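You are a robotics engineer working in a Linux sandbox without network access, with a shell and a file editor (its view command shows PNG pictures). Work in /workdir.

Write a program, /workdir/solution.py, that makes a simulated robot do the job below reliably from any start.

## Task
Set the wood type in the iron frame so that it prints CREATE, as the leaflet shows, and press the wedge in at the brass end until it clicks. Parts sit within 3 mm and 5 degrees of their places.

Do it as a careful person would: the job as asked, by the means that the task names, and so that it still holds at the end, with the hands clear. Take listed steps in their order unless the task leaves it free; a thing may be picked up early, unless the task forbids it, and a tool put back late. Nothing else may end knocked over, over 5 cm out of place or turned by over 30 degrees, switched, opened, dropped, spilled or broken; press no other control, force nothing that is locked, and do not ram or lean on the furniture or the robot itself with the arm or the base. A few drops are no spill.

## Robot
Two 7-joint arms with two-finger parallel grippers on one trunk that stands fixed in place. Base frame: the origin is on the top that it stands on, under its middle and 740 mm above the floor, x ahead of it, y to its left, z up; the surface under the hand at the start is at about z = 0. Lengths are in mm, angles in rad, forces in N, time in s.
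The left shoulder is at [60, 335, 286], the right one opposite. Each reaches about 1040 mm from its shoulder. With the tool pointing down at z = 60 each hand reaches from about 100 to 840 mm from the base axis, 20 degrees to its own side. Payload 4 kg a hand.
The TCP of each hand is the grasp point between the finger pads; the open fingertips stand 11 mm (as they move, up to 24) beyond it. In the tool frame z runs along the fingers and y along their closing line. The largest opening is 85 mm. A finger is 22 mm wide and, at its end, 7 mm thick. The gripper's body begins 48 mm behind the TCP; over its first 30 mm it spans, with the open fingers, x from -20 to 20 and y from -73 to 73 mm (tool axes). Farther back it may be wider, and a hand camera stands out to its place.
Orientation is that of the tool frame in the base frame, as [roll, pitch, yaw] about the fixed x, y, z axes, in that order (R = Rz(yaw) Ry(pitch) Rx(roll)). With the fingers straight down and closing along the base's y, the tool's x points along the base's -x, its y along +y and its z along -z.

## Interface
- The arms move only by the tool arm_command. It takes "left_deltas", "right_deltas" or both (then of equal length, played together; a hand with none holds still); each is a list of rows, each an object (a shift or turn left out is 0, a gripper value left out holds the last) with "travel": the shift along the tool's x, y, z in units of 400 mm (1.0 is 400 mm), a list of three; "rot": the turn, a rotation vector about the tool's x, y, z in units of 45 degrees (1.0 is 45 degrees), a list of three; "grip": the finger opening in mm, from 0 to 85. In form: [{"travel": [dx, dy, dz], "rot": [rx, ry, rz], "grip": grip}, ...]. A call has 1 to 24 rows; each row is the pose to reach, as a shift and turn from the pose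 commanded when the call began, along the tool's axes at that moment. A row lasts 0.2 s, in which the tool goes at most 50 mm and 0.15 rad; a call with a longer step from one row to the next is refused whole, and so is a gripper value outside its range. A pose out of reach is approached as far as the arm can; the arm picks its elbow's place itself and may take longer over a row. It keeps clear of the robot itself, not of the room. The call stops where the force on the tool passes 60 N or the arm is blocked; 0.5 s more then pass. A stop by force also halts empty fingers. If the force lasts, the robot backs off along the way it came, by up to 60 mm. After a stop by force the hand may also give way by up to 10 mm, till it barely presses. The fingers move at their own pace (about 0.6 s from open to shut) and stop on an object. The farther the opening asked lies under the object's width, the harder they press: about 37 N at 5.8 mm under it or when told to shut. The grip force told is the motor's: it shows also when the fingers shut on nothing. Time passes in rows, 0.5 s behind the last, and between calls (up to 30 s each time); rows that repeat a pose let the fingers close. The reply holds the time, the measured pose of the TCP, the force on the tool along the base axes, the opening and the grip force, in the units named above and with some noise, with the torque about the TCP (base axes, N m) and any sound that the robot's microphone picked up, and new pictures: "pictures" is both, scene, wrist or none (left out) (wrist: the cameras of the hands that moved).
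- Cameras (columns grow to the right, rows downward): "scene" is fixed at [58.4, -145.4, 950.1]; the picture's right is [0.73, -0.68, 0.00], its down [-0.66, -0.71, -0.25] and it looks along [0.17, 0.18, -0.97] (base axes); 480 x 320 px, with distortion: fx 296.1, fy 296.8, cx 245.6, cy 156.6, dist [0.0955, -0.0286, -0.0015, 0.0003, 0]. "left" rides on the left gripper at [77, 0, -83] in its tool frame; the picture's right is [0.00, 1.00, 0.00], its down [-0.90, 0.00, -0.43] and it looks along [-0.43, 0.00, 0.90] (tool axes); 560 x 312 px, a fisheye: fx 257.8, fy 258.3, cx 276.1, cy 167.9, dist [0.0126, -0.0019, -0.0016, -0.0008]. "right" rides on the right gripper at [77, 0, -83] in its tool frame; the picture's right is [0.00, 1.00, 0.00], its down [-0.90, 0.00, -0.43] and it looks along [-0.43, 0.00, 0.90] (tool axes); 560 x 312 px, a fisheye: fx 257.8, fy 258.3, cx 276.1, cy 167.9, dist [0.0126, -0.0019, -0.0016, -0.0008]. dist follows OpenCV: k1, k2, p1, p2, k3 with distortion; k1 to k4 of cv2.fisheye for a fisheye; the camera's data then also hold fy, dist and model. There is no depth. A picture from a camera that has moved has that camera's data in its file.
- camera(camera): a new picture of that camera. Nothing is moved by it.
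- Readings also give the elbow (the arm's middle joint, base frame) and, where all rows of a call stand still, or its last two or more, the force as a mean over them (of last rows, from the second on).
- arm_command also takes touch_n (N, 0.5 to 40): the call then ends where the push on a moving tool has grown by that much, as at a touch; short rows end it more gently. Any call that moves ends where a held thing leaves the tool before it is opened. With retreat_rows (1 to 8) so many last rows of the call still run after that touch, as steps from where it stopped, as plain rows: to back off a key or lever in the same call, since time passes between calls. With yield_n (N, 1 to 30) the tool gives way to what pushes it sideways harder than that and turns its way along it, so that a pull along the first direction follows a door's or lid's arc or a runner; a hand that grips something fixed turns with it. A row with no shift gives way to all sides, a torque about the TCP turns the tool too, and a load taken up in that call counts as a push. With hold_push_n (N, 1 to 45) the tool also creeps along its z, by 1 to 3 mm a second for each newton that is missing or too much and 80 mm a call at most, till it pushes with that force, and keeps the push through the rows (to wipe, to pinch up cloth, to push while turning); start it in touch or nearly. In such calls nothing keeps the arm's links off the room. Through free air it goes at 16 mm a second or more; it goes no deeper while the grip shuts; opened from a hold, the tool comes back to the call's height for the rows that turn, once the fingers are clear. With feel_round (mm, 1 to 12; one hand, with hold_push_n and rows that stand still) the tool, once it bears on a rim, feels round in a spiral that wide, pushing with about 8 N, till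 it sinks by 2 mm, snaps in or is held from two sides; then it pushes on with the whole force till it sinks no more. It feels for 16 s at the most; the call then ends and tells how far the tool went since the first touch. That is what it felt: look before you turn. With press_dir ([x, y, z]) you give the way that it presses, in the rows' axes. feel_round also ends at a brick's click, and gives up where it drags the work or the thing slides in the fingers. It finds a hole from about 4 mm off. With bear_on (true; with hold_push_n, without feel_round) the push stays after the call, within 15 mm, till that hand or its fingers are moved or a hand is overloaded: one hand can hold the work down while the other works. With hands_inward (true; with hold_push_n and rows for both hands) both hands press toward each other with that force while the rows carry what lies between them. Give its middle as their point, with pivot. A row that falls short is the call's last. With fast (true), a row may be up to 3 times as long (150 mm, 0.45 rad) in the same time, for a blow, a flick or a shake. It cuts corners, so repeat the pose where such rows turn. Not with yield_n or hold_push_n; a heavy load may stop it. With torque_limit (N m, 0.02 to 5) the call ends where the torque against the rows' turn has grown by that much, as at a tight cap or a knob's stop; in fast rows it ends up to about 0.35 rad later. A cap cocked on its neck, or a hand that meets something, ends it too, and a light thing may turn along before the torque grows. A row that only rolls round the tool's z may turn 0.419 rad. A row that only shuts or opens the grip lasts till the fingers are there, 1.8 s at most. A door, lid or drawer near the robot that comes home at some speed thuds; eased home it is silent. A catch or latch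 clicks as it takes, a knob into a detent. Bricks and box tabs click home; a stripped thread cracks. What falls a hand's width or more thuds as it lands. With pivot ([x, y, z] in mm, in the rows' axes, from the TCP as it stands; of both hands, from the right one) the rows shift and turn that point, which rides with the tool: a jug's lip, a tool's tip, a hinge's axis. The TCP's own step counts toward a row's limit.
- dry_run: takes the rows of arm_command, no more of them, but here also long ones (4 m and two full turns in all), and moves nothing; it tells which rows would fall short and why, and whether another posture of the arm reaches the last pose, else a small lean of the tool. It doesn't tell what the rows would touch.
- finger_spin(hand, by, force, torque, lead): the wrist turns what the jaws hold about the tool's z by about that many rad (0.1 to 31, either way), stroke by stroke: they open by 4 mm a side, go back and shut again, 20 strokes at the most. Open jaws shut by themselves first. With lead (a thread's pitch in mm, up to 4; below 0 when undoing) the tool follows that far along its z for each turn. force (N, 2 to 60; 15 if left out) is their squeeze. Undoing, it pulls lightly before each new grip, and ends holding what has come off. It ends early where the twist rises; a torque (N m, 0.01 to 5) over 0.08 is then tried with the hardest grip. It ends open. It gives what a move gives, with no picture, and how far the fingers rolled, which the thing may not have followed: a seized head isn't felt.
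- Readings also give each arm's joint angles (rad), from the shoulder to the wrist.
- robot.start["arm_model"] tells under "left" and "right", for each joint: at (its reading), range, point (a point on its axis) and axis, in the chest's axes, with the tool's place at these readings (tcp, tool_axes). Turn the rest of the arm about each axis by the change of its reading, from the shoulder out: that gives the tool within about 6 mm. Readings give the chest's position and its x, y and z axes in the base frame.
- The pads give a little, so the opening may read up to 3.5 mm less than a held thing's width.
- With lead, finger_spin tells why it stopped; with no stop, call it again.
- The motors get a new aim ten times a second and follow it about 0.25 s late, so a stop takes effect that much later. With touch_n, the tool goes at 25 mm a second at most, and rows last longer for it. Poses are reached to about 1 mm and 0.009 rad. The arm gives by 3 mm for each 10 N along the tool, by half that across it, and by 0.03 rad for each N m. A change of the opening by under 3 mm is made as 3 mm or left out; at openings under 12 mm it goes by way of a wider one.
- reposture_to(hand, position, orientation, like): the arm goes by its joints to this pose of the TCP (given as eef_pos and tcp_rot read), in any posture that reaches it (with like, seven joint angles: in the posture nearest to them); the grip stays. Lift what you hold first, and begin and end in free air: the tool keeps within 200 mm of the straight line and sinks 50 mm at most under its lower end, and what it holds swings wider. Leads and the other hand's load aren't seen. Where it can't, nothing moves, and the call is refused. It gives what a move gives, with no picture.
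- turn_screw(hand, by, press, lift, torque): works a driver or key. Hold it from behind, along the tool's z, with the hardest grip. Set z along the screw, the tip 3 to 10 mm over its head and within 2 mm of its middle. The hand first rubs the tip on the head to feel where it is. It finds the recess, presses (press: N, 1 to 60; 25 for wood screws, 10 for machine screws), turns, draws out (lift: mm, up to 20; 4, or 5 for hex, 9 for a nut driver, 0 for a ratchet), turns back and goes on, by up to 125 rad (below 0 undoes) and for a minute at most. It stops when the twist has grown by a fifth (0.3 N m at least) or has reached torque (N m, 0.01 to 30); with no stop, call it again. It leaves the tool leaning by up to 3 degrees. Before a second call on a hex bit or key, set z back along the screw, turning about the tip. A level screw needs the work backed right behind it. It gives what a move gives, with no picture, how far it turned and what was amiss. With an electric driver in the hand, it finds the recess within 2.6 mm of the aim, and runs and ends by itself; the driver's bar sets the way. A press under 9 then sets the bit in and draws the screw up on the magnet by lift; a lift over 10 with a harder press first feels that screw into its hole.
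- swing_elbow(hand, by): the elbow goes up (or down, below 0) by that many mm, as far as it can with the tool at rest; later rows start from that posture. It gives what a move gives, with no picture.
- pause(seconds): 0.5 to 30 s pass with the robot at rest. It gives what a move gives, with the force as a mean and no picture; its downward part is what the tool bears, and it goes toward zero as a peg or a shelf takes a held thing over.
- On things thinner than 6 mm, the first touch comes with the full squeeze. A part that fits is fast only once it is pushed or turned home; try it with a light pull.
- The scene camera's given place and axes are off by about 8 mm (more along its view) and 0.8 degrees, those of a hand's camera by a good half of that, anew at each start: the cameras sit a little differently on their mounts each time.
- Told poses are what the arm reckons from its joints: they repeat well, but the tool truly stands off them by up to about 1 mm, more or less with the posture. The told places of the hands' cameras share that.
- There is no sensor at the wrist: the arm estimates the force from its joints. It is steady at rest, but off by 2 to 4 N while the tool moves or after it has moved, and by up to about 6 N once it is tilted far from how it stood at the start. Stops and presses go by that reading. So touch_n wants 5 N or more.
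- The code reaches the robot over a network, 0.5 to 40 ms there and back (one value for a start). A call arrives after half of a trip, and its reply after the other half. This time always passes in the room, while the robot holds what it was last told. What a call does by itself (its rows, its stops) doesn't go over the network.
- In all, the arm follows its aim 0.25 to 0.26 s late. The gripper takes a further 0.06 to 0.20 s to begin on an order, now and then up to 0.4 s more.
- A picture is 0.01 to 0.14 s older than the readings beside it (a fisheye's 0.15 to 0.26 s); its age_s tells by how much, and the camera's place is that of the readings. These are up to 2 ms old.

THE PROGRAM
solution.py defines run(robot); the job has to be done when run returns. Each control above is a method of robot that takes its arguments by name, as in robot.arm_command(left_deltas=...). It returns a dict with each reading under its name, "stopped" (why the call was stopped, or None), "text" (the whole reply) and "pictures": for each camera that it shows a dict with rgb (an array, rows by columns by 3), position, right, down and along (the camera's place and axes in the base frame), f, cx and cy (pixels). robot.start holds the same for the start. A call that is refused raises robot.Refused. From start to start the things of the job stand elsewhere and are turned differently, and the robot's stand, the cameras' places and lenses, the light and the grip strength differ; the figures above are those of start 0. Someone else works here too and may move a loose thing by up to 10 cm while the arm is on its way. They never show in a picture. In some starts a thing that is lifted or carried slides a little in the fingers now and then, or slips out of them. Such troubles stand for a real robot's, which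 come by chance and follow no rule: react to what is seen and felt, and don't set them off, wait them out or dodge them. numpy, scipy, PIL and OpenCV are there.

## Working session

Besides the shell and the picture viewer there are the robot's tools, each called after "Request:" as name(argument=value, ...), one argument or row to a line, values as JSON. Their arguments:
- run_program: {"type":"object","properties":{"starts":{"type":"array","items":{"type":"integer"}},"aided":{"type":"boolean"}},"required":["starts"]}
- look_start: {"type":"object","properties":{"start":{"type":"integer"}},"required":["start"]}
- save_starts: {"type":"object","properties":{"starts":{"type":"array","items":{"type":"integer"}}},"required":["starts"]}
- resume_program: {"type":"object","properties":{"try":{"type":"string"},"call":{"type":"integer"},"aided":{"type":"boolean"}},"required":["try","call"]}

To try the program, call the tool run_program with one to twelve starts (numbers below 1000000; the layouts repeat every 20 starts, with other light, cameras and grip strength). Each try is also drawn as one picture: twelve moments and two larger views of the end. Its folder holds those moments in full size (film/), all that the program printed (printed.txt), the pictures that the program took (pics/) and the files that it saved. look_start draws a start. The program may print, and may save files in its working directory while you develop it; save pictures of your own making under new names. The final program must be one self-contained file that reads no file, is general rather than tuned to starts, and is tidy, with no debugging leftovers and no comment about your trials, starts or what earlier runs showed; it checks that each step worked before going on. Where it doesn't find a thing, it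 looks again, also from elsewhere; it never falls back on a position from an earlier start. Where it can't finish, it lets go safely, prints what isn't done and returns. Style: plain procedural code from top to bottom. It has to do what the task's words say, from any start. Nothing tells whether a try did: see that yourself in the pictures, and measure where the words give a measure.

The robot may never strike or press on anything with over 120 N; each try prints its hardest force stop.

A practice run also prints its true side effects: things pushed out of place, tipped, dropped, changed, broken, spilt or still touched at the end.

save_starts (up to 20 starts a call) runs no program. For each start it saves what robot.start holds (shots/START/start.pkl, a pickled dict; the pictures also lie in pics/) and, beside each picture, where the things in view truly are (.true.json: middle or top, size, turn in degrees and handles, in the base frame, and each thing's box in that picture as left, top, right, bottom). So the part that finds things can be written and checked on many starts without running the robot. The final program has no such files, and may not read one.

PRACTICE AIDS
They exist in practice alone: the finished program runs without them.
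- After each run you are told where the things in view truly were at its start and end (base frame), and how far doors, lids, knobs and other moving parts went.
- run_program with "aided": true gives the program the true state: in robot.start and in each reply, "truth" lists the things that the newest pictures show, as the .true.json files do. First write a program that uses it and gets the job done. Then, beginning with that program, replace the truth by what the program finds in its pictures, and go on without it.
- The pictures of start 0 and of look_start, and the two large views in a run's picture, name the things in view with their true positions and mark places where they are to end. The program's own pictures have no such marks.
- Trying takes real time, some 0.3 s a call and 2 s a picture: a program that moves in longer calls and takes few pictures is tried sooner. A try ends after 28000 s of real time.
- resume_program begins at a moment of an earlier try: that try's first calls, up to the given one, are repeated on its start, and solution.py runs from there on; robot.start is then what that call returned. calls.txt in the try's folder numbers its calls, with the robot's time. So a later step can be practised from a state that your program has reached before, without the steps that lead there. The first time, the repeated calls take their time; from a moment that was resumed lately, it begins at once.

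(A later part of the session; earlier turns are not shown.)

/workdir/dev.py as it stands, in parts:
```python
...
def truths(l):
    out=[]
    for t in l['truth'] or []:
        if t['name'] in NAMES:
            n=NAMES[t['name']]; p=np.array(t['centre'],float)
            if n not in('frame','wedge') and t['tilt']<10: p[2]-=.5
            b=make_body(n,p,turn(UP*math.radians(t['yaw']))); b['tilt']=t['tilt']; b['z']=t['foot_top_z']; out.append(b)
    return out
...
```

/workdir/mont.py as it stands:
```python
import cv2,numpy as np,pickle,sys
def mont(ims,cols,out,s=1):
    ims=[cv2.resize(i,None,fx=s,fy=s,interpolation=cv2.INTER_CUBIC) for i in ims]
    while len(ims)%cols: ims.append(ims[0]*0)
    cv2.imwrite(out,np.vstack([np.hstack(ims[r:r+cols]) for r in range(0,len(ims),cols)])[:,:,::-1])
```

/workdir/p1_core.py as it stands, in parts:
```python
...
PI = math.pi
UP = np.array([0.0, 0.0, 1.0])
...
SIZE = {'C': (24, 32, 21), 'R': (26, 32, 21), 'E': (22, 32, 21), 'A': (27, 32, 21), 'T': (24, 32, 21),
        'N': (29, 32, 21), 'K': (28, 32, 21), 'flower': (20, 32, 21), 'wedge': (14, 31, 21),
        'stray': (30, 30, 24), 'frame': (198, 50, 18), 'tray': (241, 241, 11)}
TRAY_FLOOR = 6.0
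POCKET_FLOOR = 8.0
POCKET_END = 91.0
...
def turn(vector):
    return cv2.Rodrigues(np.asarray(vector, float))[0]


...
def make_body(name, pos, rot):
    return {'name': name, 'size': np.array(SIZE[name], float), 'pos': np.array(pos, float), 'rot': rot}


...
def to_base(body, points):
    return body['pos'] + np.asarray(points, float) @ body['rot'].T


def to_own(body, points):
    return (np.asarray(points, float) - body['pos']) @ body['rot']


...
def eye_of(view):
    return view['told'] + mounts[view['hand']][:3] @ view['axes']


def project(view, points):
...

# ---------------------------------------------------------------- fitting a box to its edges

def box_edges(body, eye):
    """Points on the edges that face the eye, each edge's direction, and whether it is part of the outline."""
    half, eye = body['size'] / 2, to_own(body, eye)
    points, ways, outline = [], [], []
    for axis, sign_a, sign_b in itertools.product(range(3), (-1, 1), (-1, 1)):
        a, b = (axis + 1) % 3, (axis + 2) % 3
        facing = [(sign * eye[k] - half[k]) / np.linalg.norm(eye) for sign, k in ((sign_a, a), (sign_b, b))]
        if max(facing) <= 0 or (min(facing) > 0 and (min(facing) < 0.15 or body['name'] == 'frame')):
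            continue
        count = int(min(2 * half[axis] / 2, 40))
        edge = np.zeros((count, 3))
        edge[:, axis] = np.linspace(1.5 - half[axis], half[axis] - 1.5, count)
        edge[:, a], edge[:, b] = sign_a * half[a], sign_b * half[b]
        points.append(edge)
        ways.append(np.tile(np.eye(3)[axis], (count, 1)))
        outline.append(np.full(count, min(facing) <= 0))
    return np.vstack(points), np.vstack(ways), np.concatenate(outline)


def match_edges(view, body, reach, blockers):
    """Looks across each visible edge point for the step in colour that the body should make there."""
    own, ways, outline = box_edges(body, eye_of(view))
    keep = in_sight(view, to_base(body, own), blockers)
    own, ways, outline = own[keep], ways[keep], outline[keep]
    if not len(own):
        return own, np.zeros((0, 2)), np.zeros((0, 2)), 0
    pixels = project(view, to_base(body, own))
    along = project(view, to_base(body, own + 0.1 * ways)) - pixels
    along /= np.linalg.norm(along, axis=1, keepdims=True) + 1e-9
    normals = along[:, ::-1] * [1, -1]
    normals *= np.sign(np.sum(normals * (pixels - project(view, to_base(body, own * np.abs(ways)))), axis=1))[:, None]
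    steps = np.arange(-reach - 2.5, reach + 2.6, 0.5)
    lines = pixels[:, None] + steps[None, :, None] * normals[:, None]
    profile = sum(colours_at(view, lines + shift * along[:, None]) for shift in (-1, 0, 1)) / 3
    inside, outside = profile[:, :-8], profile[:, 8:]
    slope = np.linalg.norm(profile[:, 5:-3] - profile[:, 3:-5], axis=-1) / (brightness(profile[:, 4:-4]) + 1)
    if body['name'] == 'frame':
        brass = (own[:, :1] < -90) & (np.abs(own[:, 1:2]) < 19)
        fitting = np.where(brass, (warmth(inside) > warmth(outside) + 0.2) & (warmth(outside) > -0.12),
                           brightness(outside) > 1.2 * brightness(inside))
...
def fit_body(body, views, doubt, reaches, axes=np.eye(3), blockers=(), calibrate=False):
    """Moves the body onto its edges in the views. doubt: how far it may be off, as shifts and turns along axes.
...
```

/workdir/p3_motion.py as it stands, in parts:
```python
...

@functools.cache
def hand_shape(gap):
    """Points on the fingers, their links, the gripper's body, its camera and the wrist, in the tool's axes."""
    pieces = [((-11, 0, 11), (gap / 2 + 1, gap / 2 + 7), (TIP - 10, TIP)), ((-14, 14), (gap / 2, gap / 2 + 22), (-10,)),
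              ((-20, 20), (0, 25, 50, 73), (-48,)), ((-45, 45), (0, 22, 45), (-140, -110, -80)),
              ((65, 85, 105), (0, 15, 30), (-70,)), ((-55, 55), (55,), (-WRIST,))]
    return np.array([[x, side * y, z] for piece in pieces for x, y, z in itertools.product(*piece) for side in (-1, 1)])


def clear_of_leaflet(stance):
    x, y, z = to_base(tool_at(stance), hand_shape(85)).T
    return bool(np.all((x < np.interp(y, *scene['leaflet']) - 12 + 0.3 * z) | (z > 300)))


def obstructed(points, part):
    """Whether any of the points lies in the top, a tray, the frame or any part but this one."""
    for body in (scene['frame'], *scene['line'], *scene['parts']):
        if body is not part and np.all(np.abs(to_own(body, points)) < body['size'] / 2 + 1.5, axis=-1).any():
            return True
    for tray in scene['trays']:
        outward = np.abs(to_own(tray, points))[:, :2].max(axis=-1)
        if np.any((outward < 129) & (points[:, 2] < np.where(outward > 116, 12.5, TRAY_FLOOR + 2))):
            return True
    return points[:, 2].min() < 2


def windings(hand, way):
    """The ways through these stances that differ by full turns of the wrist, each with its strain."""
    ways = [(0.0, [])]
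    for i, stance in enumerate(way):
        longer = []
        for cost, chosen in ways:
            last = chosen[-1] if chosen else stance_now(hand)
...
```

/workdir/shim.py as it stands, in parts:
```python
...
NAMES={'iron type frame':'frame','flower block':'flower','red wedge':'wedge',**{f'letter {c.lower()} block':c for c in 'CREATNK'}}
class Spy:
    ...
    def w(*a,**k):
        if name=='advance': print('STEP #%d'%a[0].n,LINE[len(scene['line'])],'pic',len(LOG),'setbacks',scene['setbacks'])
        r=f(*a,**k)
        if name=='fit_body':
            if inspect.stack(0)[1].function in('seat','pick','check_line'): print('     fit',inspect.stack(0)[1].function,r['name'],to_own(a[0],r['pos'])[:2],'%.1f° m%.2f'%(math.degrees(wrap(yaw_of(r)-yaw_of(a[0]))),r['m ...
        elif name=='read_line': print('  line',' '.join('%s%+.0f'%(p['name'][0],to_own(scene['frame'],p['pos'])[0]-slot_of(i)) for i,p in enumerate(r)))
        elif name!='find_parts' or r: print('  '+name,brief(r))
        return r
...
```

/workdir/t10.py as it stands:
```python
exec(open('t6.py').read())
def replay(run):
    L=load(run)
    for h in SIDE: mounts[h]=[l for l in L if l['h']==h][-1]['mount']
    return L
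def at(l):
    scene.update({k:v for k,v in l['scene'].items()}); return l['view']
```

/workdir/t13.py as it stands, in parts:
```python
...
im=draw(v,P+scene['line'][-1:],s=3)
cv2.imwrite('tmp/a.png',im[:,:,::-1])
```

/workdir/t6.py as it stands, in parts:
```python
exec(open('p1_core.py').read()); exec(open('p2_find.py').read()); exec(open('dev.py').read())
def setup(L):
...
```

Request:
run_program(
  starts=[5],
  aided=true,
)

```text
start 5: the program ran to its end; ended at 2384 s after 1749 calls; force stops 0; side effects: none; picture: runs/013_start5/film.png
truly, at the start (base frame, mm): iron type frame middle [307.0, 49.0, 9.0], turned 138.0 degrees; letter c block middle [287.0, -153.0, 17.0], turned -92.0 degrees; letter r block middle [351.0, 277.0, 17.0], turned -106.0 degrees; letter e block middle [277.0, 355.0, 17.0], turned -6.0 degrees; letter a block middle [271.0, 284.0, 17.0], turned -92.0 degrees; letter t block middle [364.0, -166.0, 17.0], turned 74.0 degrees; letter e block middle [279.0, -225.0, 17.0], turned -110.0 degrees; flower block middle [359.0, 348.0, 17.0], turned -81.0 degrees; red wedge middle [356.0, -238.0, 16.0], turned -90.0 degrees; wedge tray middle [337.0, -231.0, 6.0], turned -98.0 degrees; word stamp leaflet middle [611.0, 103.0, 133.0], turned -90.0 degrees; letter n block middle [267.0, -294.0, 17.0], turned -89.0 degrees; letter tray middle [339.0, 349.0, 6.0], turned -96.0 degrees; letter k block middle [291.0, 424.0, 17.0], turned -103.0 degrees
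truly, at the end (base frame, mm): iron type frame middle [306.0, 49.0, 9.0], turned 137.0 degrees; letter c block middle [248.0, 102.0, 20.0], turned 137.0 degrees; letter r block middle [267.0, 85.0, 20.0], turned 137.0 degrees; letter e block middle [338.0, 19.0, 20.0], turned 137.0 degrees; letter a block middle [302.0, 52.0, 20.0], turned 137.0 degrees; letter t block middle [321.0, 35.0, 20.0], turned 137.0 degrees; letter e block middle [284.0, 69.0, 20.0], turned 137.0 degrees; flower block middle [354.0, 5.0, 20.0], turned -43.0 degrees; red wedge middle [367.0, -7.0, 19.0], turned 137.0 degrees; letter k block middle [291.0, 424.0, 17.0], turned -103.0 degrees; letter tray middle [339.0, 349.0, 6.0], turned -96.0 degrees; pink t-shirt middle [315.0, 607.0, 22.0], its own corners (two of the hem, then the upper outer ends) [[338.0, 556.0, 3.0], [309.0, 611.0, 2.0], [377.0, 639.0, 1.0], [200.0, 563.0, 2.0]], the middle of its top edge [280.0, 652.0, 2.0], 22% lying open
f-2
  advance True
STEP #1683 wedge pic 201 setbacks 0
    swing l [119.0, 21.9, 567.1] -> [154.9, 45.2, 581.1] [ 0.3 -0.2  0.2]
  examine wedge(335.0 -207.4 15.3 -169° up[-0.05, -0.04, 1.0] m0.73) face[0. 0. 1.]
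  plan_setting right [ 328.6 -208.7   14.    -3.     0. ] -> [370.9 -10.8  16.   -0.7  -0. ] gap 47
     fit pick wedge [ 0.4 -0.6] 0.2° m0.70
  pick [ 329.1 -209.2   14.    -2.9    0. ]
     fit seat wedge [-1.2  0.3] 0.0° m0.42
     fit seat frame [0.1 0.2] 0.0° m0.97
  seat True
    swing r [291.2, -224.0, 621.1] -> [277.0, -212.1, 627.0] [0.  0.1 0. ]
    swing r [277.0, -212.1, 627.0] -> [256.1, -193.2, 632.0] [-0.1  0.   0. ]
     fit check_line frame [1.4 0. ] 0.1° m0.83
  line C+0 R+0 E-1 A-1 T-1 E-1 f-1 w+0
  advance True
    >#1737 press_wedge r None snap [369.6, -10.1, 53.0] [-2.8, -3.3, 24.4] 25
  press_wedge True
     fit check_line frame [ 0.2 -0.1] -0.0° m0.83
  line C-0 R+0 E-1 A-1 T-1 E-1 f-1 w+0
CREATE is set and the wedge has clicked.
pictures 209 cpu 206 widest elbow {'left': 615.1, 'right': 506.1}
..........................................................................................................................................................................................................................................................................................................................................................................................................................................................................................................................................................................................................................................................................................................................................................................................................................................................................................................................................................................................................................................................................................................................................................................................................................................................................................................................................................................................................................................................................................................
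```

```bash
cd /workdir && grep -v swing runs/013_start5/printed.txt | grep -v "fit \|^  line\|advance" | cut -c1-200 | head -120
```

```text
  locate_frame True
  calibrate frame(306.4 49.5 9.0 138° m0.95 s0.76)
  calibrate frame(306.7 48.5 9.0 138° m0.94 s0.76)
  find_parts K(290.9 425.7 16.5 -105° s0.91) A(270.8 284.2 16.5 -95° s0.90) R(350.6 278.2 16.5 -105° s0.91) E(277.2 356.6 16.5 -5° s0.89) flower(358.9 348.9 16.5 100° s0.94)
  find_parts N(265.8 -292.3 16.5 -90° s0.86) E(277.8 -222.6 16.5 -110° s0.88) T(363.1 -165.2 16.5 75° s0.89) C(286.1 -151.4 16.5 -90° s0.89) wedge(355.4 -237.2 16.5 0°)
  examine C(286.4 -152.1 17.0 -93° m0.78 s0.92) face[0. 0. 1.]
  plan_moving left [ 286.4 -152.8   16.2    1.5    0.7] -> [249.5 -30.1  13.9   3.4  -0.6] gap 48
  pick [ 285.8 -152.7   16.2    1.5    0.7]
    >#149 put_down l the force on the tool changed by as much as was as  [261.6, -27.6, 35.7] [0.0, -0.9, 3.4] 
    dry: l row 6 (row 6: joint 6, 7 at its end (1 is at the shoulder); short by 6.0 mm and 0.209 rad; another posture of 
  find_parts stray(254.2 -27.0 10.5 0°)
TRUTH [('letter c block', [256.0, -28.0, 12.0], 90)]
    dry: l row 4, 5 (row 4: joint 6, 7 at its end (1 is at the shoulder); short by 14.0 mm and 0.401 rad; another posture
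    dry: l row 4 (row 4: joint 6, 7 at its end (1 is at the shoulder); short by 19.0 mm and 0.436 rad; another posture of
    REPOSTURE left None
  examine C(254.8 -27.6 11.3 -161° up[-1.0, -0.0, -0.01] m0.80) face[1. 0. 0.]
    dry: r row 10, 11 (row 10: joint 6, 7 at its end (1 is at the shoulder); short by 1.0 mm and 0.576 rad; another postu
  plan_moving right [254.4 -27.7   8.9  -2.9  -0.2] -> [250.4 -30.    9.7   0.1  -0.2] gap 48
  pick [253.9 -27.9   8.9  -2.9  -0.2]
    dry: r row 7 (row 7: joint 6, 7 at its end (1 is at the shoulder); short by 2.0 mm and 0.541 rad; another posture of 
  find_parts T(363.6 -164.7 16.5 75° s0.91) stray(249.2 -29.7 10.5 0°)
TRUTH [('letter c block', [248.0, -31.0, 12.0], 90)]
    dry: l row 7, 8, 9 (row 7: joint 7 at its end (1 is at the shoulder); short by 2.0 mm and 0.925 rad; another posture 
  examine wedge(355.5 -237.6 15.4 90° up[-0.12, -0.01, 0.99] m0.73) face[0. 0. 1.]
  plan_moving left [ 355.5 -236.9   16.1    1.6    0.7] -> [ 349.5 -229.9   17.7   -0.2   -0.6] gap 47
  pick [ 354.7 -236.9   16.1    1.6    0.7]
  find_parts T(363.9 -165.2 16.5 75° s0.92) N(266.3 -292.6 16.5 -90° s0.92) E(278.3 -224.0 16.5 -110° s0.93) wedge(344.7 -229.4 16.5 0°)
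TRUTH [('letter c block', [248.0, -31.0, 12.0], 90), ('red wedge', [345.0, -230.0, 13.0], 90)]
  examine wedge(343.9 -229.5 11.4 -179° up[-1.0, -0.02, -0.08] m0.64) face[-0. -0. -1.]
    dry: r row 11, 12 (row 11: joint 6, 7 at its end (1 is at the shoulder); short by 3.0 mm and 0.454 rad; another postu
  plan_moving right [ 343.9 -229.5    8.9   -0.2    0. ] -> [ 350.  -230.4   11.8   -1.5   -0.2] gap 47
  pick [ 343.6 -229.5    8.9   -0.2    0. ]
  find_parts T(363.7 -164.5 16.5 70° s0.90) N(267.0 -292.8 16.5 -90° s0.87) E(278.0 -223.6 16.5 -110° s0.85) wedge(349.9 -230.4 16.5 0°)
TRUTH [('letter c block', [248.0, -31.0, 12.0], 90), ('red wedge', [350.0, -231.0, 13.0], 90)]
TOPPLED at call 342
STEP #342 C pic 43 setbacks 0
    dry: r row 8 (row 8: the arm would meet the robot's body; short by 10.0 mm and 0.175 rad; another posture of the arm 
    dry: r row 9 (row 9: the arm would meet the robot's body; short by 13.0 mm and 0.244 rad; another posture of the arm 
  examine C(247.7 -30.3 12.0 148° up[-1.0, 0.01, -0.01] m0.84) face[-0. -0. -1.]
    dry: r row 6, 7, 8 (row 6: the arm would meet the robot's body; short by 0.0 mm and 0.087 rad; another posture of the
  plan_moving left [248.1 -30.3   9.5   0.1  -0.2] -> [250.4 -30.1   9.8  -0.1  -0.2] gap 48
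  pick [248.3 -30.4   9.5   0.1  -0.2]
  find_parts stray(251.5 -29.3 10.5 0°)
STEP #416 C pic 51 setbacks 1
    dry: r row 6 (row 6: joint 6, 7 at its end (1 is at the shoulder); short by 1.0 mm and 0.646 rad; another posture of 
  examine C(249.1 -28.9 11.9 30° up[-1.0, -0.0, -0.01] m0.84) face[1. 0. 0.]
  plan_moving right [247.5 -28.6  10.   -0.2   0.7] -> [248.7 -29.6  11.6  -3.4  -0.6] gap 48
  pick [247.8 -28.8  10.   -0.1   0.7]
    >#467 put_down r the force on the tool changed by as much as was as  [261.1, -34.2, 33.4] [-0.5, 0.0, 2.0] 
    dry: r row 7, 8 (row 7: the arm would meet the robot's body; short by 0.0 mm and 0.227 rad; another posture of the ar
  find_parts T(363.0 -165.1 16.5 75° s0.88) stray(261.7 -30.6 10.5 0°)
STEP #492 C pic 60 setbacks 0
    dry: r row 6 (row 6: joint 6, 7 at its end (1 is at the shoulder); short by 2.0 mm and 0.611 rad; another posture of 
  examine C(259.8 -30.5 12.5 167° m0.83) face[-0. -0. -1.]
  plan_moving right [258.2 -30.2  10.5  -0.2   0.7] -> [248.7 -29.6  12.5  -3.4  -0.6] gap 48
  pick [258.6 -30.   10.5  -0.2   0.7]
  find_parts stray(254.2 -32.5 10.5 0°)
  find_parts stray(253.3 -34.1 10.5 0°)
STEP #554 C pic 69 setbacks 0
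    dry: r row 6 (row 6: joint 6, 7 at its end (1 is at the shoulder); short by 2.0 mm and 0.524 rad; another posture of 
  examine C(255.6 -32.3 12.0 -8° up[-1.0, -0.0, -0.01] m0.82) face[1. 0. 0.]
  plan_moving right [254.  -31.8  10.1  -0.3   0.7] -> [250.1 -31.3  11.5  -1.5  -0.6] gap 48
  pick [254.6 -31.7  10.1  -0.3   0.7]
    >#611 put_down r the force on the tool changed by as much as was as  [249.2, -19.5, 33.4] [0.4, 1.8, 0.9] 
  find_parts T(363.2 -165.4 16.5 70° s0.82) stray(249.1 -20.5 10.5 0°)
  find_parts stray(246.7 -22.8 10.5 0°)
STEP #625 C pic 78 setbacks 0
  examine C(248.5 -20.6 12.4 101° m0.84) face[-0. -0. -1.]
  plan_moving left [248.3 -19.3  10.3   1.8  -0.6] -> [248.8 -31.1  12.7   0.8   0.7] gap 48
  pick [248.3 -19.3  10.3   1.8  -0.6]
  find_parts T(363.5 -165.2 16.5 75° s0.87) stray(255.6 -25.4 10.5 0°)
STEP #702 C pic 87 setbacks 0
  examine C(254.4 -25.1 11.4 -106° up[-1.0, -0.0, -0.0] m0.82) face[-0. -0. -1.]
  plan_moving left [255.  -24.5   9.1   0.8  -0.3] -> [248.8 -31.1  13.2   0.8   0.7] gap 48
  pick [255.2 -23.9   9.1   0.7  -0.3]
  find_parts T(363.4 -165.4 16.5 75° s0.89) C(254.2 -24.3 10.5 45° s0.96)
  find_parts C(254.5 -24.7 10.5 40° s0.94)
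STEP #765 C pic 95 setbacks 0
  plan_setting left [253.3 -25.6   8.    0.7   0. ] -> [249.2 101.7  16.    2.4  -0. ] gap 48
  pick [253.4 -25.2   8.    0.7   0. ]
  seat True
STEP #789 R pic 98 setbacks 0
    dry: l row 7, 8, 9 (row 7: joint 6, 7 at its end (1 is at the shoulder); short by 2.0 mm and 0.087 rad; another postu
  plan_setting right [350.7 278.7  14.   -1.8   0. ] -> [267.2  85.5  16.   -3.9  -0. ] gap 48
  pick [350.2 278.   14.   -1.8   0. ]
  seat True
STEP #822 E pic 101 setbacks 0
  plan_setting right [ 278.8 -221.3   14.    -1.9    0. ] -> [285.8  67.9  16.   -3.9  -0. ] gap 48
  pick [ 279.2 -221.7   14.    -1.9    0. ]
  seat True
STEP #848 A pic 104 setbacks 0
  plan_setting right [270.8 284.2  14.   -1.7   0. ] -> [302.5  53.1  16.   -3.9  -0. ] gap 48
  pick [270.6 284.2  14.   -1.6   0. ]
  seat True
STEP #871 T pic 107 setbacks 0
  plan_setting right [ 363.  -166.9   14.    -1.8    0. ] -> [322.4  35.3  16.   -0.7  -0. ] gap 48
  pick [ 363.2 -166.4   14.    -1.9    0. ]
  seat True
STEP #896 E pic 110 setbacks 0
  plan_setting left [274.5 356.9  14.    3.1  -0.1] -> [340.3  18.7  16.   -0.7  -0.1] gap 48
  pick [273.6 356.4  14.    3.   -0.1]
  seat True
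STEP #928 flower pic 113 setbacks 0
  plan_setting left [358.3 352.3  14.    1.7   0. ] -> [357.1   4.   16.   -0.7  -0. ] gap 48
  pick [357.6 352.3  14.    1.7   0. ]
  seat True
STEP #954 wedge pic 116 setbacks 0
  examine wedge(349.6 -230.0 11.9 -89° up[-1.0, 0.0, -0.03] m0.66) face[-0. -0. -1.]
  plan_moving right [ 349.6 -230.2   10.9   -1.5   -0.2] -> [ 350.1 -230.1   12.4   -0.6   -0.2] gap 47
  pick [ 349.4 -230.2   10.9   -1.5   -0.2]
    dry: r row 7 (row 7: joint 6, 7 at its end (1 is at the shoulder); short by 1.0 mm and 0.524 rad; another posture of 
  find_parts wedge(349.1 -229.9 16.5 0°)
STEP #1008 wedge pic 123 setbacks 1
  examine wedge(349.0 -230.2 12.4 -58° up[-1.0, 0.02, -0.04] m0.71) face[-0. -0. -1.]
  plan_moving right [ 351.6 -232.1   16.2   -0.6    0.7] -> [ 352.5 -230.7   22.4   -3.4   -0.6] gap 47
  pick [ 352.2 -232.3   16.2   -0.6    0.7]
  find_parts N(267.5 -293.4 16.5 -90° s0.86) wedge(353.9 -231.2 16.5 0°)
STEP #1056 wedge pic 130 setbacks 0
  examine wedge(353.1 -231.6 10.3 165° m0.72) face[0. 0. 1.]
  plan_setting right [ 359.4 -233.2    9.3   -0.3    0. ] -> [371.3  -9.4  17.5  -0.7  -0. ] gap 47
```

```bash
cd /workdir && grep -v swing runs/013_start5/printed.txt | grep -v "fit \|^  line\|advance\|dry:" | cut -c1-200 | sed -n '/STEP #1056/,$p' | head -90; cat > t16.py <<'E'
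exec(open('t10.py').read())
L=replay('runs/013_start5/log.pkl')
for i,l in enumerate(L):
    if l['tag'].startswith('pick'):
        p=l['pose'][0]; t=min(l['truth'],key=lambda t:np.linalg.norm(np.array(t['centre'][:2])-p[:2]) if t['name'] in NAMES and 'frame' not in t['name'] else 1e9)
        print(i,l['call'],t['name'],t['centre'],t['tilt'],t['yaw'],t['foot_top_z'])
print(L[43]['truth'][0])
E
python t16.py
```

```text
STEP #1056 wedge pic 130 setbacks 0
  examine wedge(353.1 -231.6 10.3 165° m0.72) face[0. 0. 1.]
  plan_setting right [ 359.4 -233.2    9.3   -0.3    0. ] -> [371.3  -9.4  17.5  -0.7  -0. ] gap 47
  pick [ 360.6 -233.     9.3   -0.2    0. ]
    >#1106 seat r the force on the tool changed by as much as was as  [372.0, -9.6, 56.2] [1.8, 0.1, 3.4] 
    >#1115 seat r the force on the tool changed by as much as was as  [371.4, -10.2, 56.0] [2.0, 1.5, 1.8] 
    >#1124 seat r the force on the tool changed by as much as was as  [372.6, -9.2, 56.1] [1.3, -0.1, 2.6] 
    >#1133 seat r the force on the tool changed by as much as was as  [370.8, -10.5, 56.3] [0.8, -0.8, 2.4] 
    >#1142 seat r the force on the tool changed by as much as was as  [372.7, -8.3, 56.1] [0.6, -0.6, 2.7] 
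  seat False
  find_parts wedge(353.9 -231.2 16.5 0°)
  find_parts flower(357.3 3.3 18.5 -45° s0.92)
STEP #1166 flower pic 142 setbacks 1
  examine flower(357.5 2.7 18.9 137° m0.64 s0.86) face[0. 0. 1.]
  plan_setting right [360.1   0.3  21.5  -0.7   0. ] -> [356.8   3.8  21.5  -0.7  -0. ] gap 48
  pick [359.8   0.9  21.5  -0.7   0. ]
  seat True
STEP #1214 wedge pic 149 setbacks 0
  examine wedge(353.7 -231.3 9.9 166° m0.68) face[0. 0. 1.]
  plan_setting right [ 360.  -232.8    8.9   -0.2    0. ] -> [371.   -9.9  17.5  -0.7  -0. ] gap 47
  pick [ 361.3 -232.6    8.9   -0.2    0. ]
    >#1266 seat r the force on the tool changed by as much as was as  [373.0, -12.0, 53.8] [-1.6, 2.0, 2.0] 
    >#1275 seat r the force on the tool changed by as much as was as  [371.3, -10.9, 55.3] [-1.2, 1.4, 1.7] 
    >#1284 seat r the force on the tool changed by as much as was as  [372.7, -9.9, 55.1] [1.6, 1.2, 1.5] 
    >#1293 seat r the force on the tool changed by as much as was as  [370.3, -11.4, 55.4] [2.4, -0.5, 2.0] 
    >#1302 seat r the force on the tool changed by as much as was as  [372.2, -9.0, 55.6] [2.7, -0.5, 2.7] 
  seat False
    >#1307 put_down r the force on the tool changed by as much as was as  [361.6, -233.3, 31.7] [1.4, 1.5, 2.7] 
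  find_parts N(267.2 -292.6 16.5 -90° s0.87) wedge(354.6 -231.2 16.5 0°)
  find_parts flower(361.2 -0.9 18.5 135° s0.93)
STEP #1320 flower pic 161 setbacks 1
  examine flower(360.9 -0.5 18.6 -43° m0.61 s0.92) face[0. 0. 1.]
  plan_setting right [358.4   1.9  21.5  -3.9   0. ] -> [356.    3.8  21.5  -0.7  -0. ] gap 48
  pick [358.2   1.9  21.5  -3.9   0. ]
  seat True
STEP #1376 wedge pic 168 setbacks 0
  examine wedge(352.7 -231.4 16.3 166° up[-0.11, -0.07, 0.99] m0.66) face[0. 0. 1.]
  plan_setting right [ 359.  -233.    14.    -0.2    0. ] -> [370.9 -10.5  16.   -0.7  -0. ] gap 47
  pick [ 357.7 -232.8   14.    -0.2    0. ]
  seat True
    >#1438 press_wedge r None  [370.2, -10.9, 52.9] [-3.0, -2.3, 25.7] 25
    >#1439 press_wedge r None  [370.3, -10.8, 52.8] [-5.1, -4.5, 36.3] 36
    >#1440 press_wedge r None  [370.5, -10.8, 52.7] [-6.9, -5.4, 46.2] 45
  press_wedge False
    >#1450 press_wedge r None  [371.5, -11.1, 52.6] [-3.4, -5.4, 25.8] 25
    >#1451 press_wedge r None  [371.6, -11.0, 52.6] [-5.2, -7.5, 36.1] 36
    >#1452 press_wedge r None  [371.8, -10.9, 52.5] [-6.8, -8.3, 44.2] 45
  press_wedge False
STEP #1464 wedge pic 177 setbacks 2
  examine wedge(369.2 -7.6 19.0 169° up[-0.97, 0.14, 0.21] m0.54) face[0. 0. 1.]
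  plan_moving right [368.   -6.4  23.7  -0.8  -0.3] -> [406.9  89.1  17.   -2.9   0.7] gap 47
  pick [368.5  -7.6  23.7  -0.8  -0.3]
  find_parts flower(429.4 97.0 10.5 25° s0.96) stray(374.5 -15.2 10.5 0°) flower(515.2 209.7 10.5 85° s0.77)
  find_parts wedge(369.3 -9.5 18.5 0°)
STEP #1525 flower pic 184 setbacks 3
  examine wedge(369.8 -9.7 18.7 145° up[-0.96, 0.04, 0.28] m0.60) face[0. 0. 1.]
  plan_moving right [368.5  -8.5  23.4  -0.7  -0.3] -> [ 291.1 -173.    22.    -1.2    0.7] gap 47
  pick [368.8  -9.2  23.4  -0.8  -0.3]
  find_parts wedge(289.3 -175.1 16.5 0°)
  find_parts flower(429.8 97.1 10.5 25° s0.97)
STEP #1587 flower pic 191 setbacks 0
  plan_setting right [426.6  95.7   8.   -2.7   0. ] -> [356.1   2.9  16.   -0.7  -0. ] gap 48
  pick [425.7  95.8   8.   -2.7   0. ]
  seat True
STEP #1618 wedge pic 194 setbacks 0
  examine wedge(289.3 -174.0 11.6 104° up[-1.0, -0.01, 0.08] m0.67) face[0. 0. 1.]
  plan_moving left [ 288.1 -171.    15.4    2.     0.7] -> [ 332.6 -209.5   22.2    3.3   -0.6] gap 47
  pick [ 287.6 -172.2   15.4    1.9    0.7]
  find_parts N(267.0 -292.5 16.5 -90° s0.93) wedge(335.8 -206.4 16.5 0°)
STEP #1683 wedge pic 201 setbacks 0
  examine wedge(335.0 -207.4 15.3 -169° up[-0.05, -0.04, 1.0] m0.73) face[0. 0. 1.]
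  plan_setting right [ 328.6 -208.7   14.    -3.     0. ] -> [370.9 -10.8  16.   -0.7  -0. ] gap 47
  pick [ 329.1 -209.2   14.    -2.9    0. ]
  seat True
    >#1737 press_wedge r None snap [369.6, -10.1, 53.0] [-2.8, -3.3, 24.4] 25
  press_wedge True
CREATE is set and the wedge has clicked.
pictures 209 cpu 206 widest elbow {'left': 615.1, 'right': 506.1}
........................................................................................................................................................................................................
21 142 letter c block [287.0, -153.0, 17.0] 0 -92.0 [6.0, 29.0]
29 225 letter c block [256.0, -28.0, 12.0] 90 -168.0 [0.0, 24.0]
35 285 red wedge [356.0, -238.0, 16.0] 0 -90.0 [6.0, 27.0]
41 328 red wedge [345.0, -230.0, 13.0] 90 154.0 [6.0, 20.0]
48 397 letter c block [248.0, -31.0, 12.0] 90 4.0 [0.0, 24.0]
57 459 letter c block [249.0, -30.0, 12.0] 90 -9.0 [0.0, 24.0]
66 534 letter c block [261.0, -32.0, 12.0] 180 168.0 [0.0, 23.0]
75 604 letter c block [255.0, -33.0, 12.0] 90 -16.0 [0.0, 24.0]
84 682 letter c block [249.0, -22.0, 12.0] 180 -80.0 [0.0, 23.0]
92 745 letter c block [255.0, -27.0, 12.0] 90 -137.0 [0.0, 24.0]
95 769 letter c block [255.0, -25.0, 12.0] 0 43.0 [0.0, 23.0]
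98 802 letter r block [351.0, 277.0, 17.0] 0 -106.0 [6.0, 29.0]
101 827 letter e block [279.0, -225.0, 17.0] 0 -110.0 [6.0, 29.0]
104 852 letter a block [271.0, 284.0, 17.0] 0 -92.0 [6.0, 29.0]
107 876 letter t block [364.0, -166.0, 17.0] 0 74.0 [6.0, 29.0]
110 906 letter e block [277.0, 355.0, 17.0] 0 -6.0 [6.0, 29.0]
113 933 flower block [359.0, 348.0, 17.0] 0 -81.0 [6.0, 29.0]
120 981 red wedge [350.0, -231.0, 13.0] 90 81.0 [6.0, 20.0]
127 1036 red wedge [350.0, -231.0, 13.0] 90 118.0 [6.0, 20.0]
134 1092 red wedge [354.0, -232.0, 16.0] 180 166.0 [6.0, 27.0]
146 1194 flower block [358.0, 2.0, 20.0] 0 137.0 [8.0, 31.0]
153 1252 red wedge [354.0, -232.0, 16.0] 180 166.0 [6.0, 27.0]
165 1355 flower block [361.0, -1.0, 20.0] 0 137.0 [8.0, 31.0]
172 1413 red wedge [354.0, -232.0, 16.0] 180 167.0 [6.0, 27.0]
181 1496 red wedge [369.0, -7.0, 19.0] 180 137.0 [8.0, 29.0]
188 1558 red wedge [368.0, -8.0, 19.0] 180 137.0 [8.0, 29.0]
191 1598 flower block [430.0, 96.0, 12.0] 0 -155.0 [0.0, 23.0]
198 1663 red wedge [290.0, -175.0, 13.0] 90 -98.0 [6.0, 20.0]
205 1711 red wedge [335.0, -209.0, 16.0] 0 11.0 [6.0, 27.0]
{'name': 'iron type frame', 'centre': [307.0, 49.0, 9.0], 'size': [198.0, 50.0, 18.0], 'yaw': 138.0, 'tilt': 0, 'foot_top_z': [0.0, 18.0]}
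```

```bash
cd /workdir && cat > t17.py <<'E'
exec(open('t10.py').read())
L=replay('runs/013_start5/log.pkl')
ims=[]
for i in [31,32,33,34,35, 37,38,39,40,41, 130,131,132,133,134, 201,202,203,204,205]:
    l=L[i]; w=[b for b in truths(l) if b['name']=='wedge']
    v=l['view']; im=l['pic']['rgb']
    u=project(v,w[0]['pos']); ims.append(cv2.resize(cv2.getRectSubPix(im,(70,70),tuple(map(float,u))),None,fx=4,fy=4,interpolation=cv2.INTER_CUBIC))
mont(ims,5,'tmp/a.png')
E
python t17.py
```

```text
(no output)
```

View /workdir/tmp/a.png

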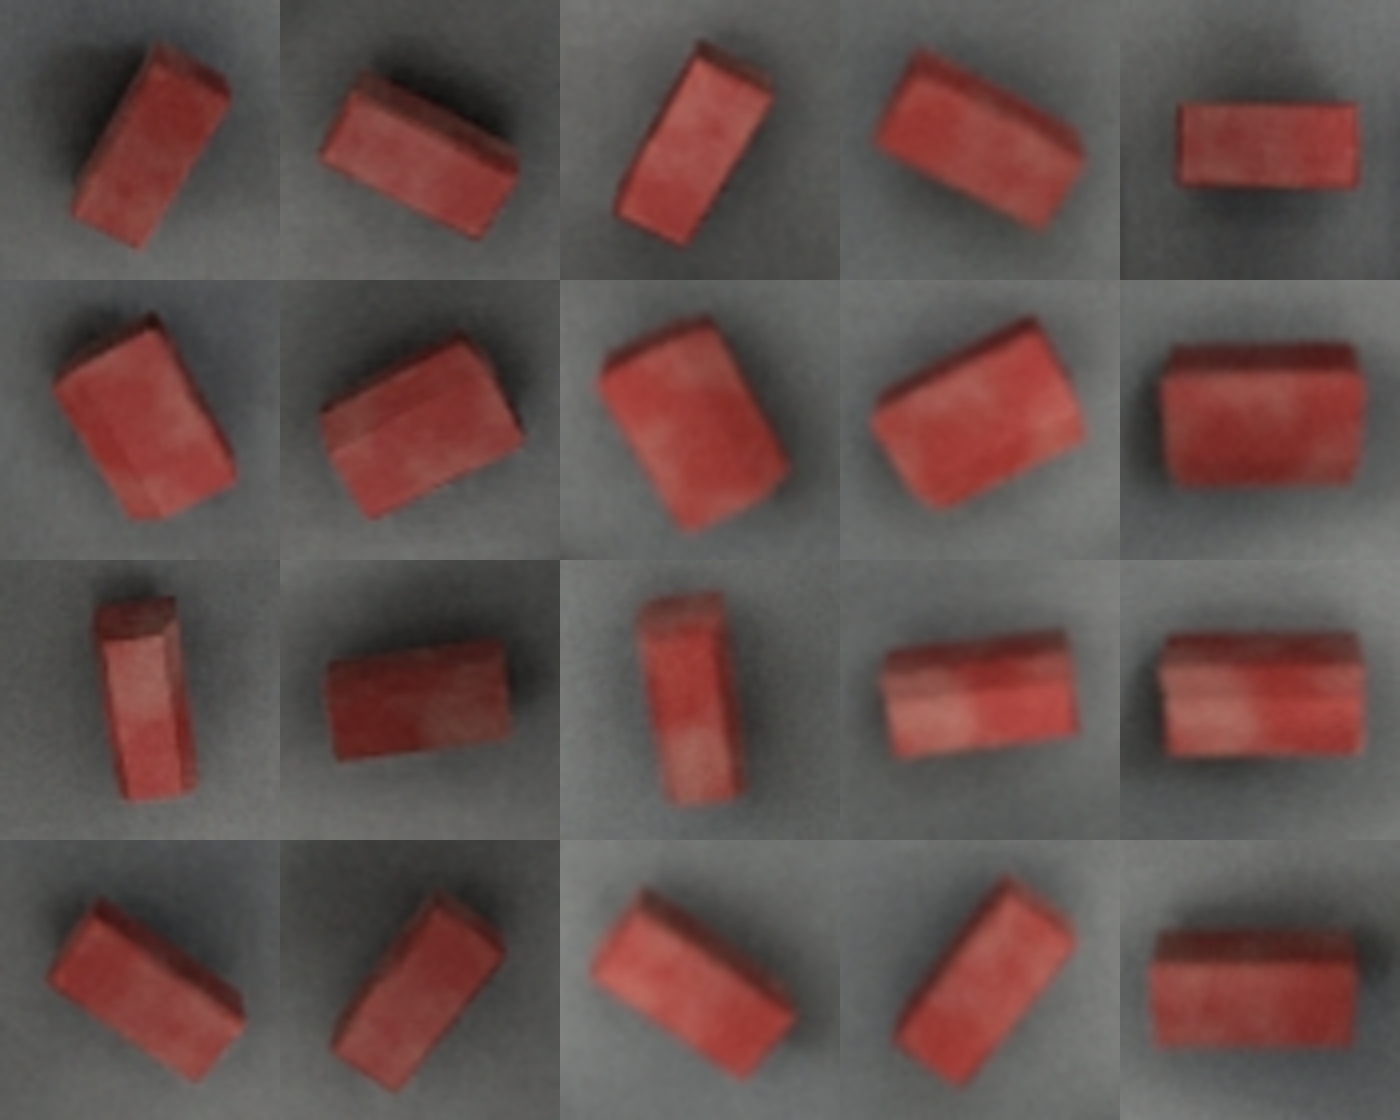

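```bash
cd /workdir && cat > t17.py <<'E'
exec(open('t10.py').read())
L=replay('runs/013_start5/log.pkl')
ims=[]
for a in (24,43,51,69):
  print([(i,L[i]['tag'].split('/')[1] if '/' in L[i]['tag'] else L[i]['tag']) for i in range(a-1,a+8)])
  for i in range(a,a+7):
    l=L[i]; w=[b for b in truths(l) if b['name']=='C']
    v=l['view']; im=l['pic']['rgb']
    u=project(v,w[0]['pos']) if w else (200,100); ims.append(cv2.resize(cv2.getRectSubPix(im,(80,80),tuple(map(float,u))),None,fx=3,fy=3,interpolation=cv2.INTER_CUBIC))
mont(ims,7,'tmp/a.png')
E
python t17.py
```

```text
[(23, 'examine'), (24, 'examine'), (25, 'examine'), (26, 'examine'), (27, 'examine'), (28, 'examine'), (29, 'advance'), (30, 'look_again'), (31, 'examine')]
[(42, 'look_again'), (43, 'examine'), (44, 'examine'), (45, 'examine'), (46, 'examine'), (47, 'examine'), (48, 'advance'), (49, 'look_again'), (50, 'check_line')]
[(50, 'check_line'), (51, 'examine'), (52, 'examine'), (53, 'examine'), (54, 'examine'), (55, 'examine'), (56, 'examine'), (57, 'advance'), (58, 'look_again')]
[(68, 'check_line'), (69, 'examine'), (70, 'examine'), (71, 'examine'), (72, 'examine'), (73, 'examine'), (74, 'examine'), (75, 'advance'), (76, 'look_again')]
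```

View /workdir/tmp/a.png

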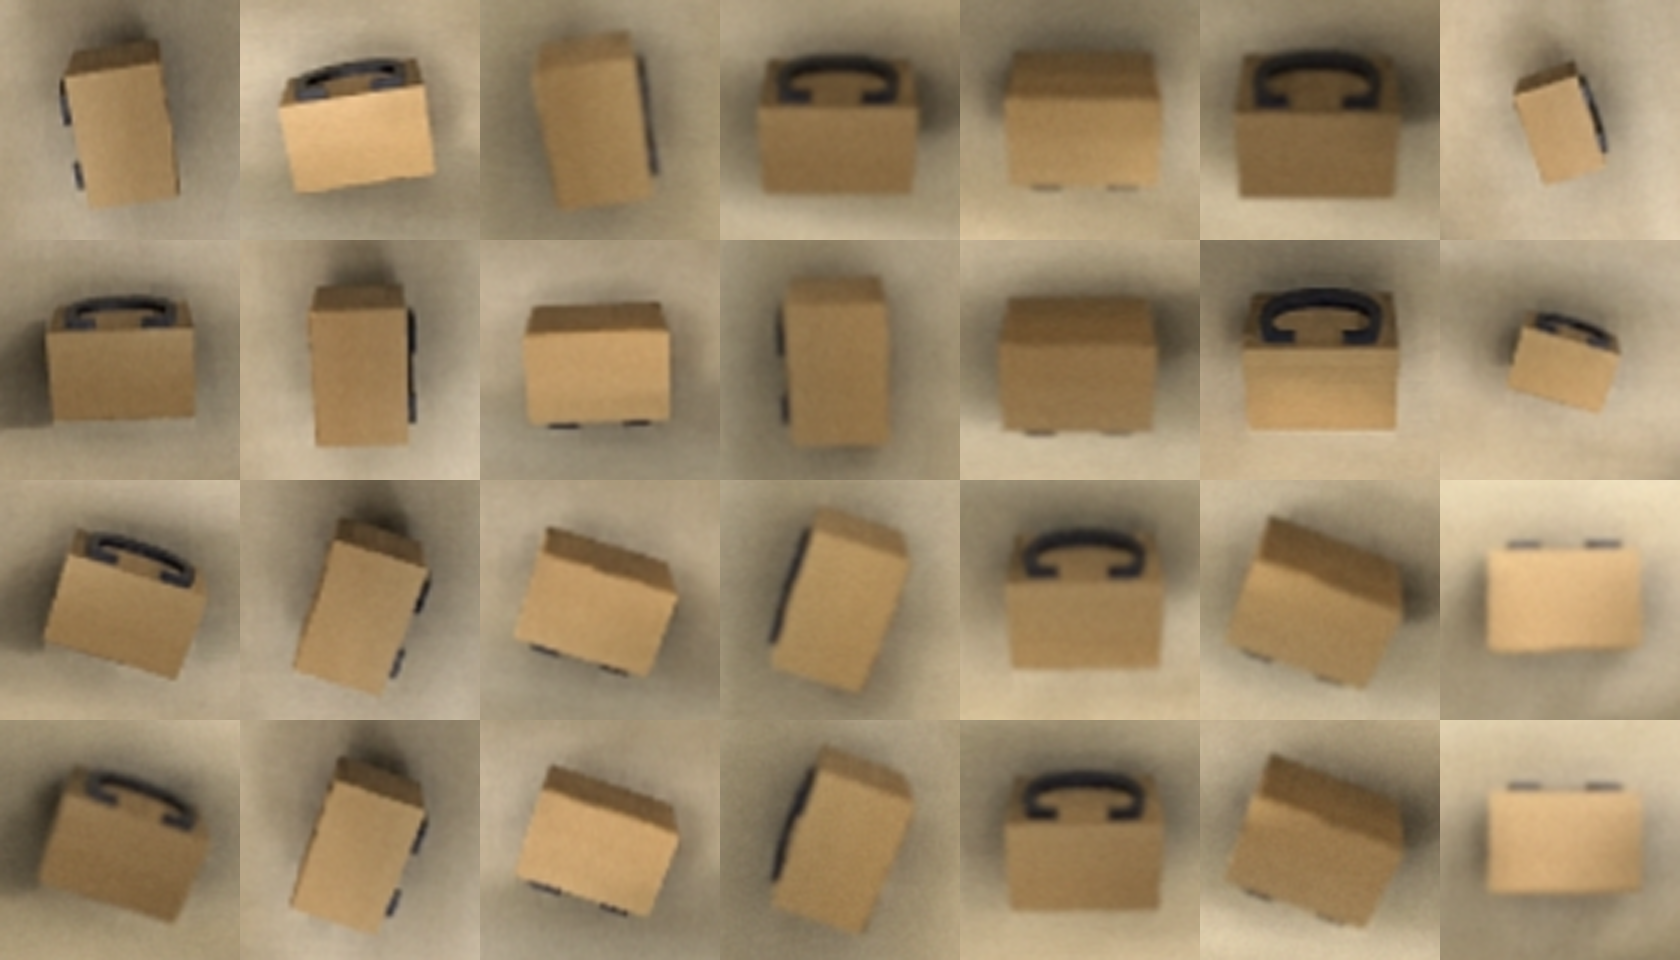

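```bash
cd /workdir && python - <<'E'
s=open('p1_core.py').read()
a=s.index('def box_edges'); b=s.index('def match_edges')
s=s[:a]+'''@functools.cache
def edges_of(name):
    """Points on a part's edges, each with its edge's direction and the normals of the two faces that meet there."""
    x, y, z = np.array(SIZE[name]) / 2
    profile = [(x, z), (x, WEDGE_TAPER[1] - z), (x - WEDGE_TAPER[0], -z)] if name == 'wedge' else [(x, z), (x, -z)]
    ring = np.array([(a, 0, b) for a, b in profile] + [(-a, 0, b) for a, b in profile[::-1]])
    end = np.array([0.0, 1.0, 0.0])
    sides = np.cross(np.roll(ring, -1, axis=0) - ring, end)
    sides /= np.linalg.norm(sides, axis=1, keepdims=True)
    edges = []
    for i, corner in enumerate(ring):
        edges.append((corner - y * end, corner + y * end, sides[i - 1], sides[i]))
        edges += [(corner + y * out, ring[(i + 1) % len(ring)] + y * out, sides[i], out) for out in (end, -end)]
    samples = []
    for start, stop, *normals in edges:
        length = np.linalg.norm(stop - start)
        way = (stop - start) / length
        samples += [(start + along * way, way, normals) for along in np.linspace(1.5, length - 1.5, int(min(length / 2, 40)))]
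    return [np.array(column) for column in zip(*samples)]


def facing_edges(body, eye):
    """The points on edges that show from the eye, each edge's direction, and whether it is part of the outline."""
    points, ways, normals = edges_of(body['name'])
    eye = to_own(body, eye)
    facing = np.sum(normals * (eye - points)[:, None], axis=-1) / np.linalg.norm(eye)
    outline = (facing.min(axis=1) <= 0) & (facing.max(axis=1) > 0)
    crease = (facing.min(axis=1) >= 0.15) & (np.sum(normals.prod(axis=1), axis=-1) < 0.5) & (body['name'] != 'frame')
    return points[outline | crease], ways[outline | crease], outline[outline | crease]


'''+s[b:]
s=s.replace("own, ways, outline = box_edges(body, eye_of(view))","own, ways, outline = facing_edges(body, eye_of(view))")
s=s.replace("""    normals *= np.sign(np.sum(normals * (pixels - project(view, to_base(body, own * np.abs(ways)))), axis=1))[:, None]
""","""    core = project(view, to_base(body, ways * np.sum(own * ways, axis=1, keepdims=True)))
    normals *= np.sign(np.sum(normals * (pixels - core), axis=1))[:, None]
""")
s=s.replace("TRAY_FLOOR = 6.0\n","WEDGE_TAPER = (2.5, 7.0)\nTRAY_FLOOR = 6.0\n")
s=s.replace("# ---------------------------------------------------------------- fitting a box to its edges","# ---------------------------------------------------------------- fitting a body to its edges")
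open('p1_core.py','w').write(s)
E
sed -i 's/box_edges/facing_edges/' dev.py
cat > t18.py <<'E'
exec(open('t10.py').read())
L=replay('runs/013_start5/log.pkl')
at(L[37])
cases=[(range(31,35),[356,-238,16.5],-90,[0,0,0]),(range(37,41),[345,-230,13],-179,[0,PI/2,0]),(range(116,120),[350,-230,13],-89,[0,PI/2,0]),(range(130,134),[354,-232,16.5],166,[0,PI,0]),(range(149,153),[354,-232,16.5],166,[0,PI,0]),(range(194,198),[290,-175,13],104,[0,PI/2,0])]
for tp in [(0.01,7),(1.5,7),(2,5),(2,7),(2,9),(2.5,5),(2.5,7),(2.5,9),(3,5),(3,7),(3,9),(3.5,7),(4,7)]:
    WEDGE_TAPER=tp; edges_of.cache_clear(); o=[]
    for r,p,y,rest in cases:
        V=[L[i]['view'] for i in r]
        m=[fit_body(make_body('wedge',p,turn(UP*math.radians(y))@turn(rest)@turn([0,f,0])),V,[3,3,0,0,0,.1],[6,4,3,2,2,1.5])['match'] for f in (0,PI)]
        o+=m
    print(tp,np.array(o).reshape(-1,2).tolist().__repr__() if 0 else ' | '.join('%.2f %.2f'%tuple(x) for x in np.array(o).reshape(-1,2)))
E
python t18.py
```

```text
(0.01, 7) 0.57 0.56 | 0.49 0.48 | 0.51 0.53 | 0.51 0.49 | 0.51 0.49 | 0.54 0.53
(1.5, 7) 0.68 0.48 | 0.57 0.57 | 0.57 0.59 | 0.56 0.41 | 0.54 0.37 | 0.63 0.59
(2, 5) 0.66 0.43 | 0.60 0.57 | 0.58 0.62 | 0.61 0.41 | 0.61 0.36 | 0.66 0.60
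(2, 7) 0.68 0.44 | 0.60 0.57 | 0.58 0.62 | 0.61 0.40 | 0.65 0.36 | 0.66 0.60
(2, 9) 0.66 0.48 | 0.60 0.57 | 0.58 0.63 | 0.65 0.38 | 0.66 0.35 | 0.66 0.60
(2.5, 5) 0.66 0.43 | 0.62 0.59 | 0.57 0.65 | 0.65 0.41 | 0.64 0.36 | 0.68 0.61
(2.5, 7) 0.67 0.45 | 0.63 0.59 | 0.58 0.65 | 0.69 0.37 | 0.70 0.35 | 0.69 0.60
(2.5, 9) 0.61 0.47 | 0.63 0.58 | 0.58 0.66 | 0.67 0.37 | 0.71 0.35 | 0.69 0.60
(3, 5) 0.67 0.49 | 0.63 0.63 | 0.59 0.64 | 0.66 0.41 | 0.63 0.36 | 0.67 0.64
(3, 7) 0.68 0.40 | 0.64 0.61 | 0.57 0.66 | 0.57 0.37 | 0.60 0.35 | 0.69 0.60
(3, 9) 0.62 0.43 | 0.64 0.59 | 0.57 0.67 | 0.57 0.37 | 0.58 0.32 | 0.69 0.60
(3.5, 7) 0.69 0.38 | 0.66 0.61 | 0.56 0.66 | 0.52 0.37 | 0.53 0.36 | 0.68 0.60
(4, 7) 0.68 0.41 | 0.65 0.62 | 0.57 0.63 | 0.52 0.37 | 0.55 0.36 | 0.67 0.59
```

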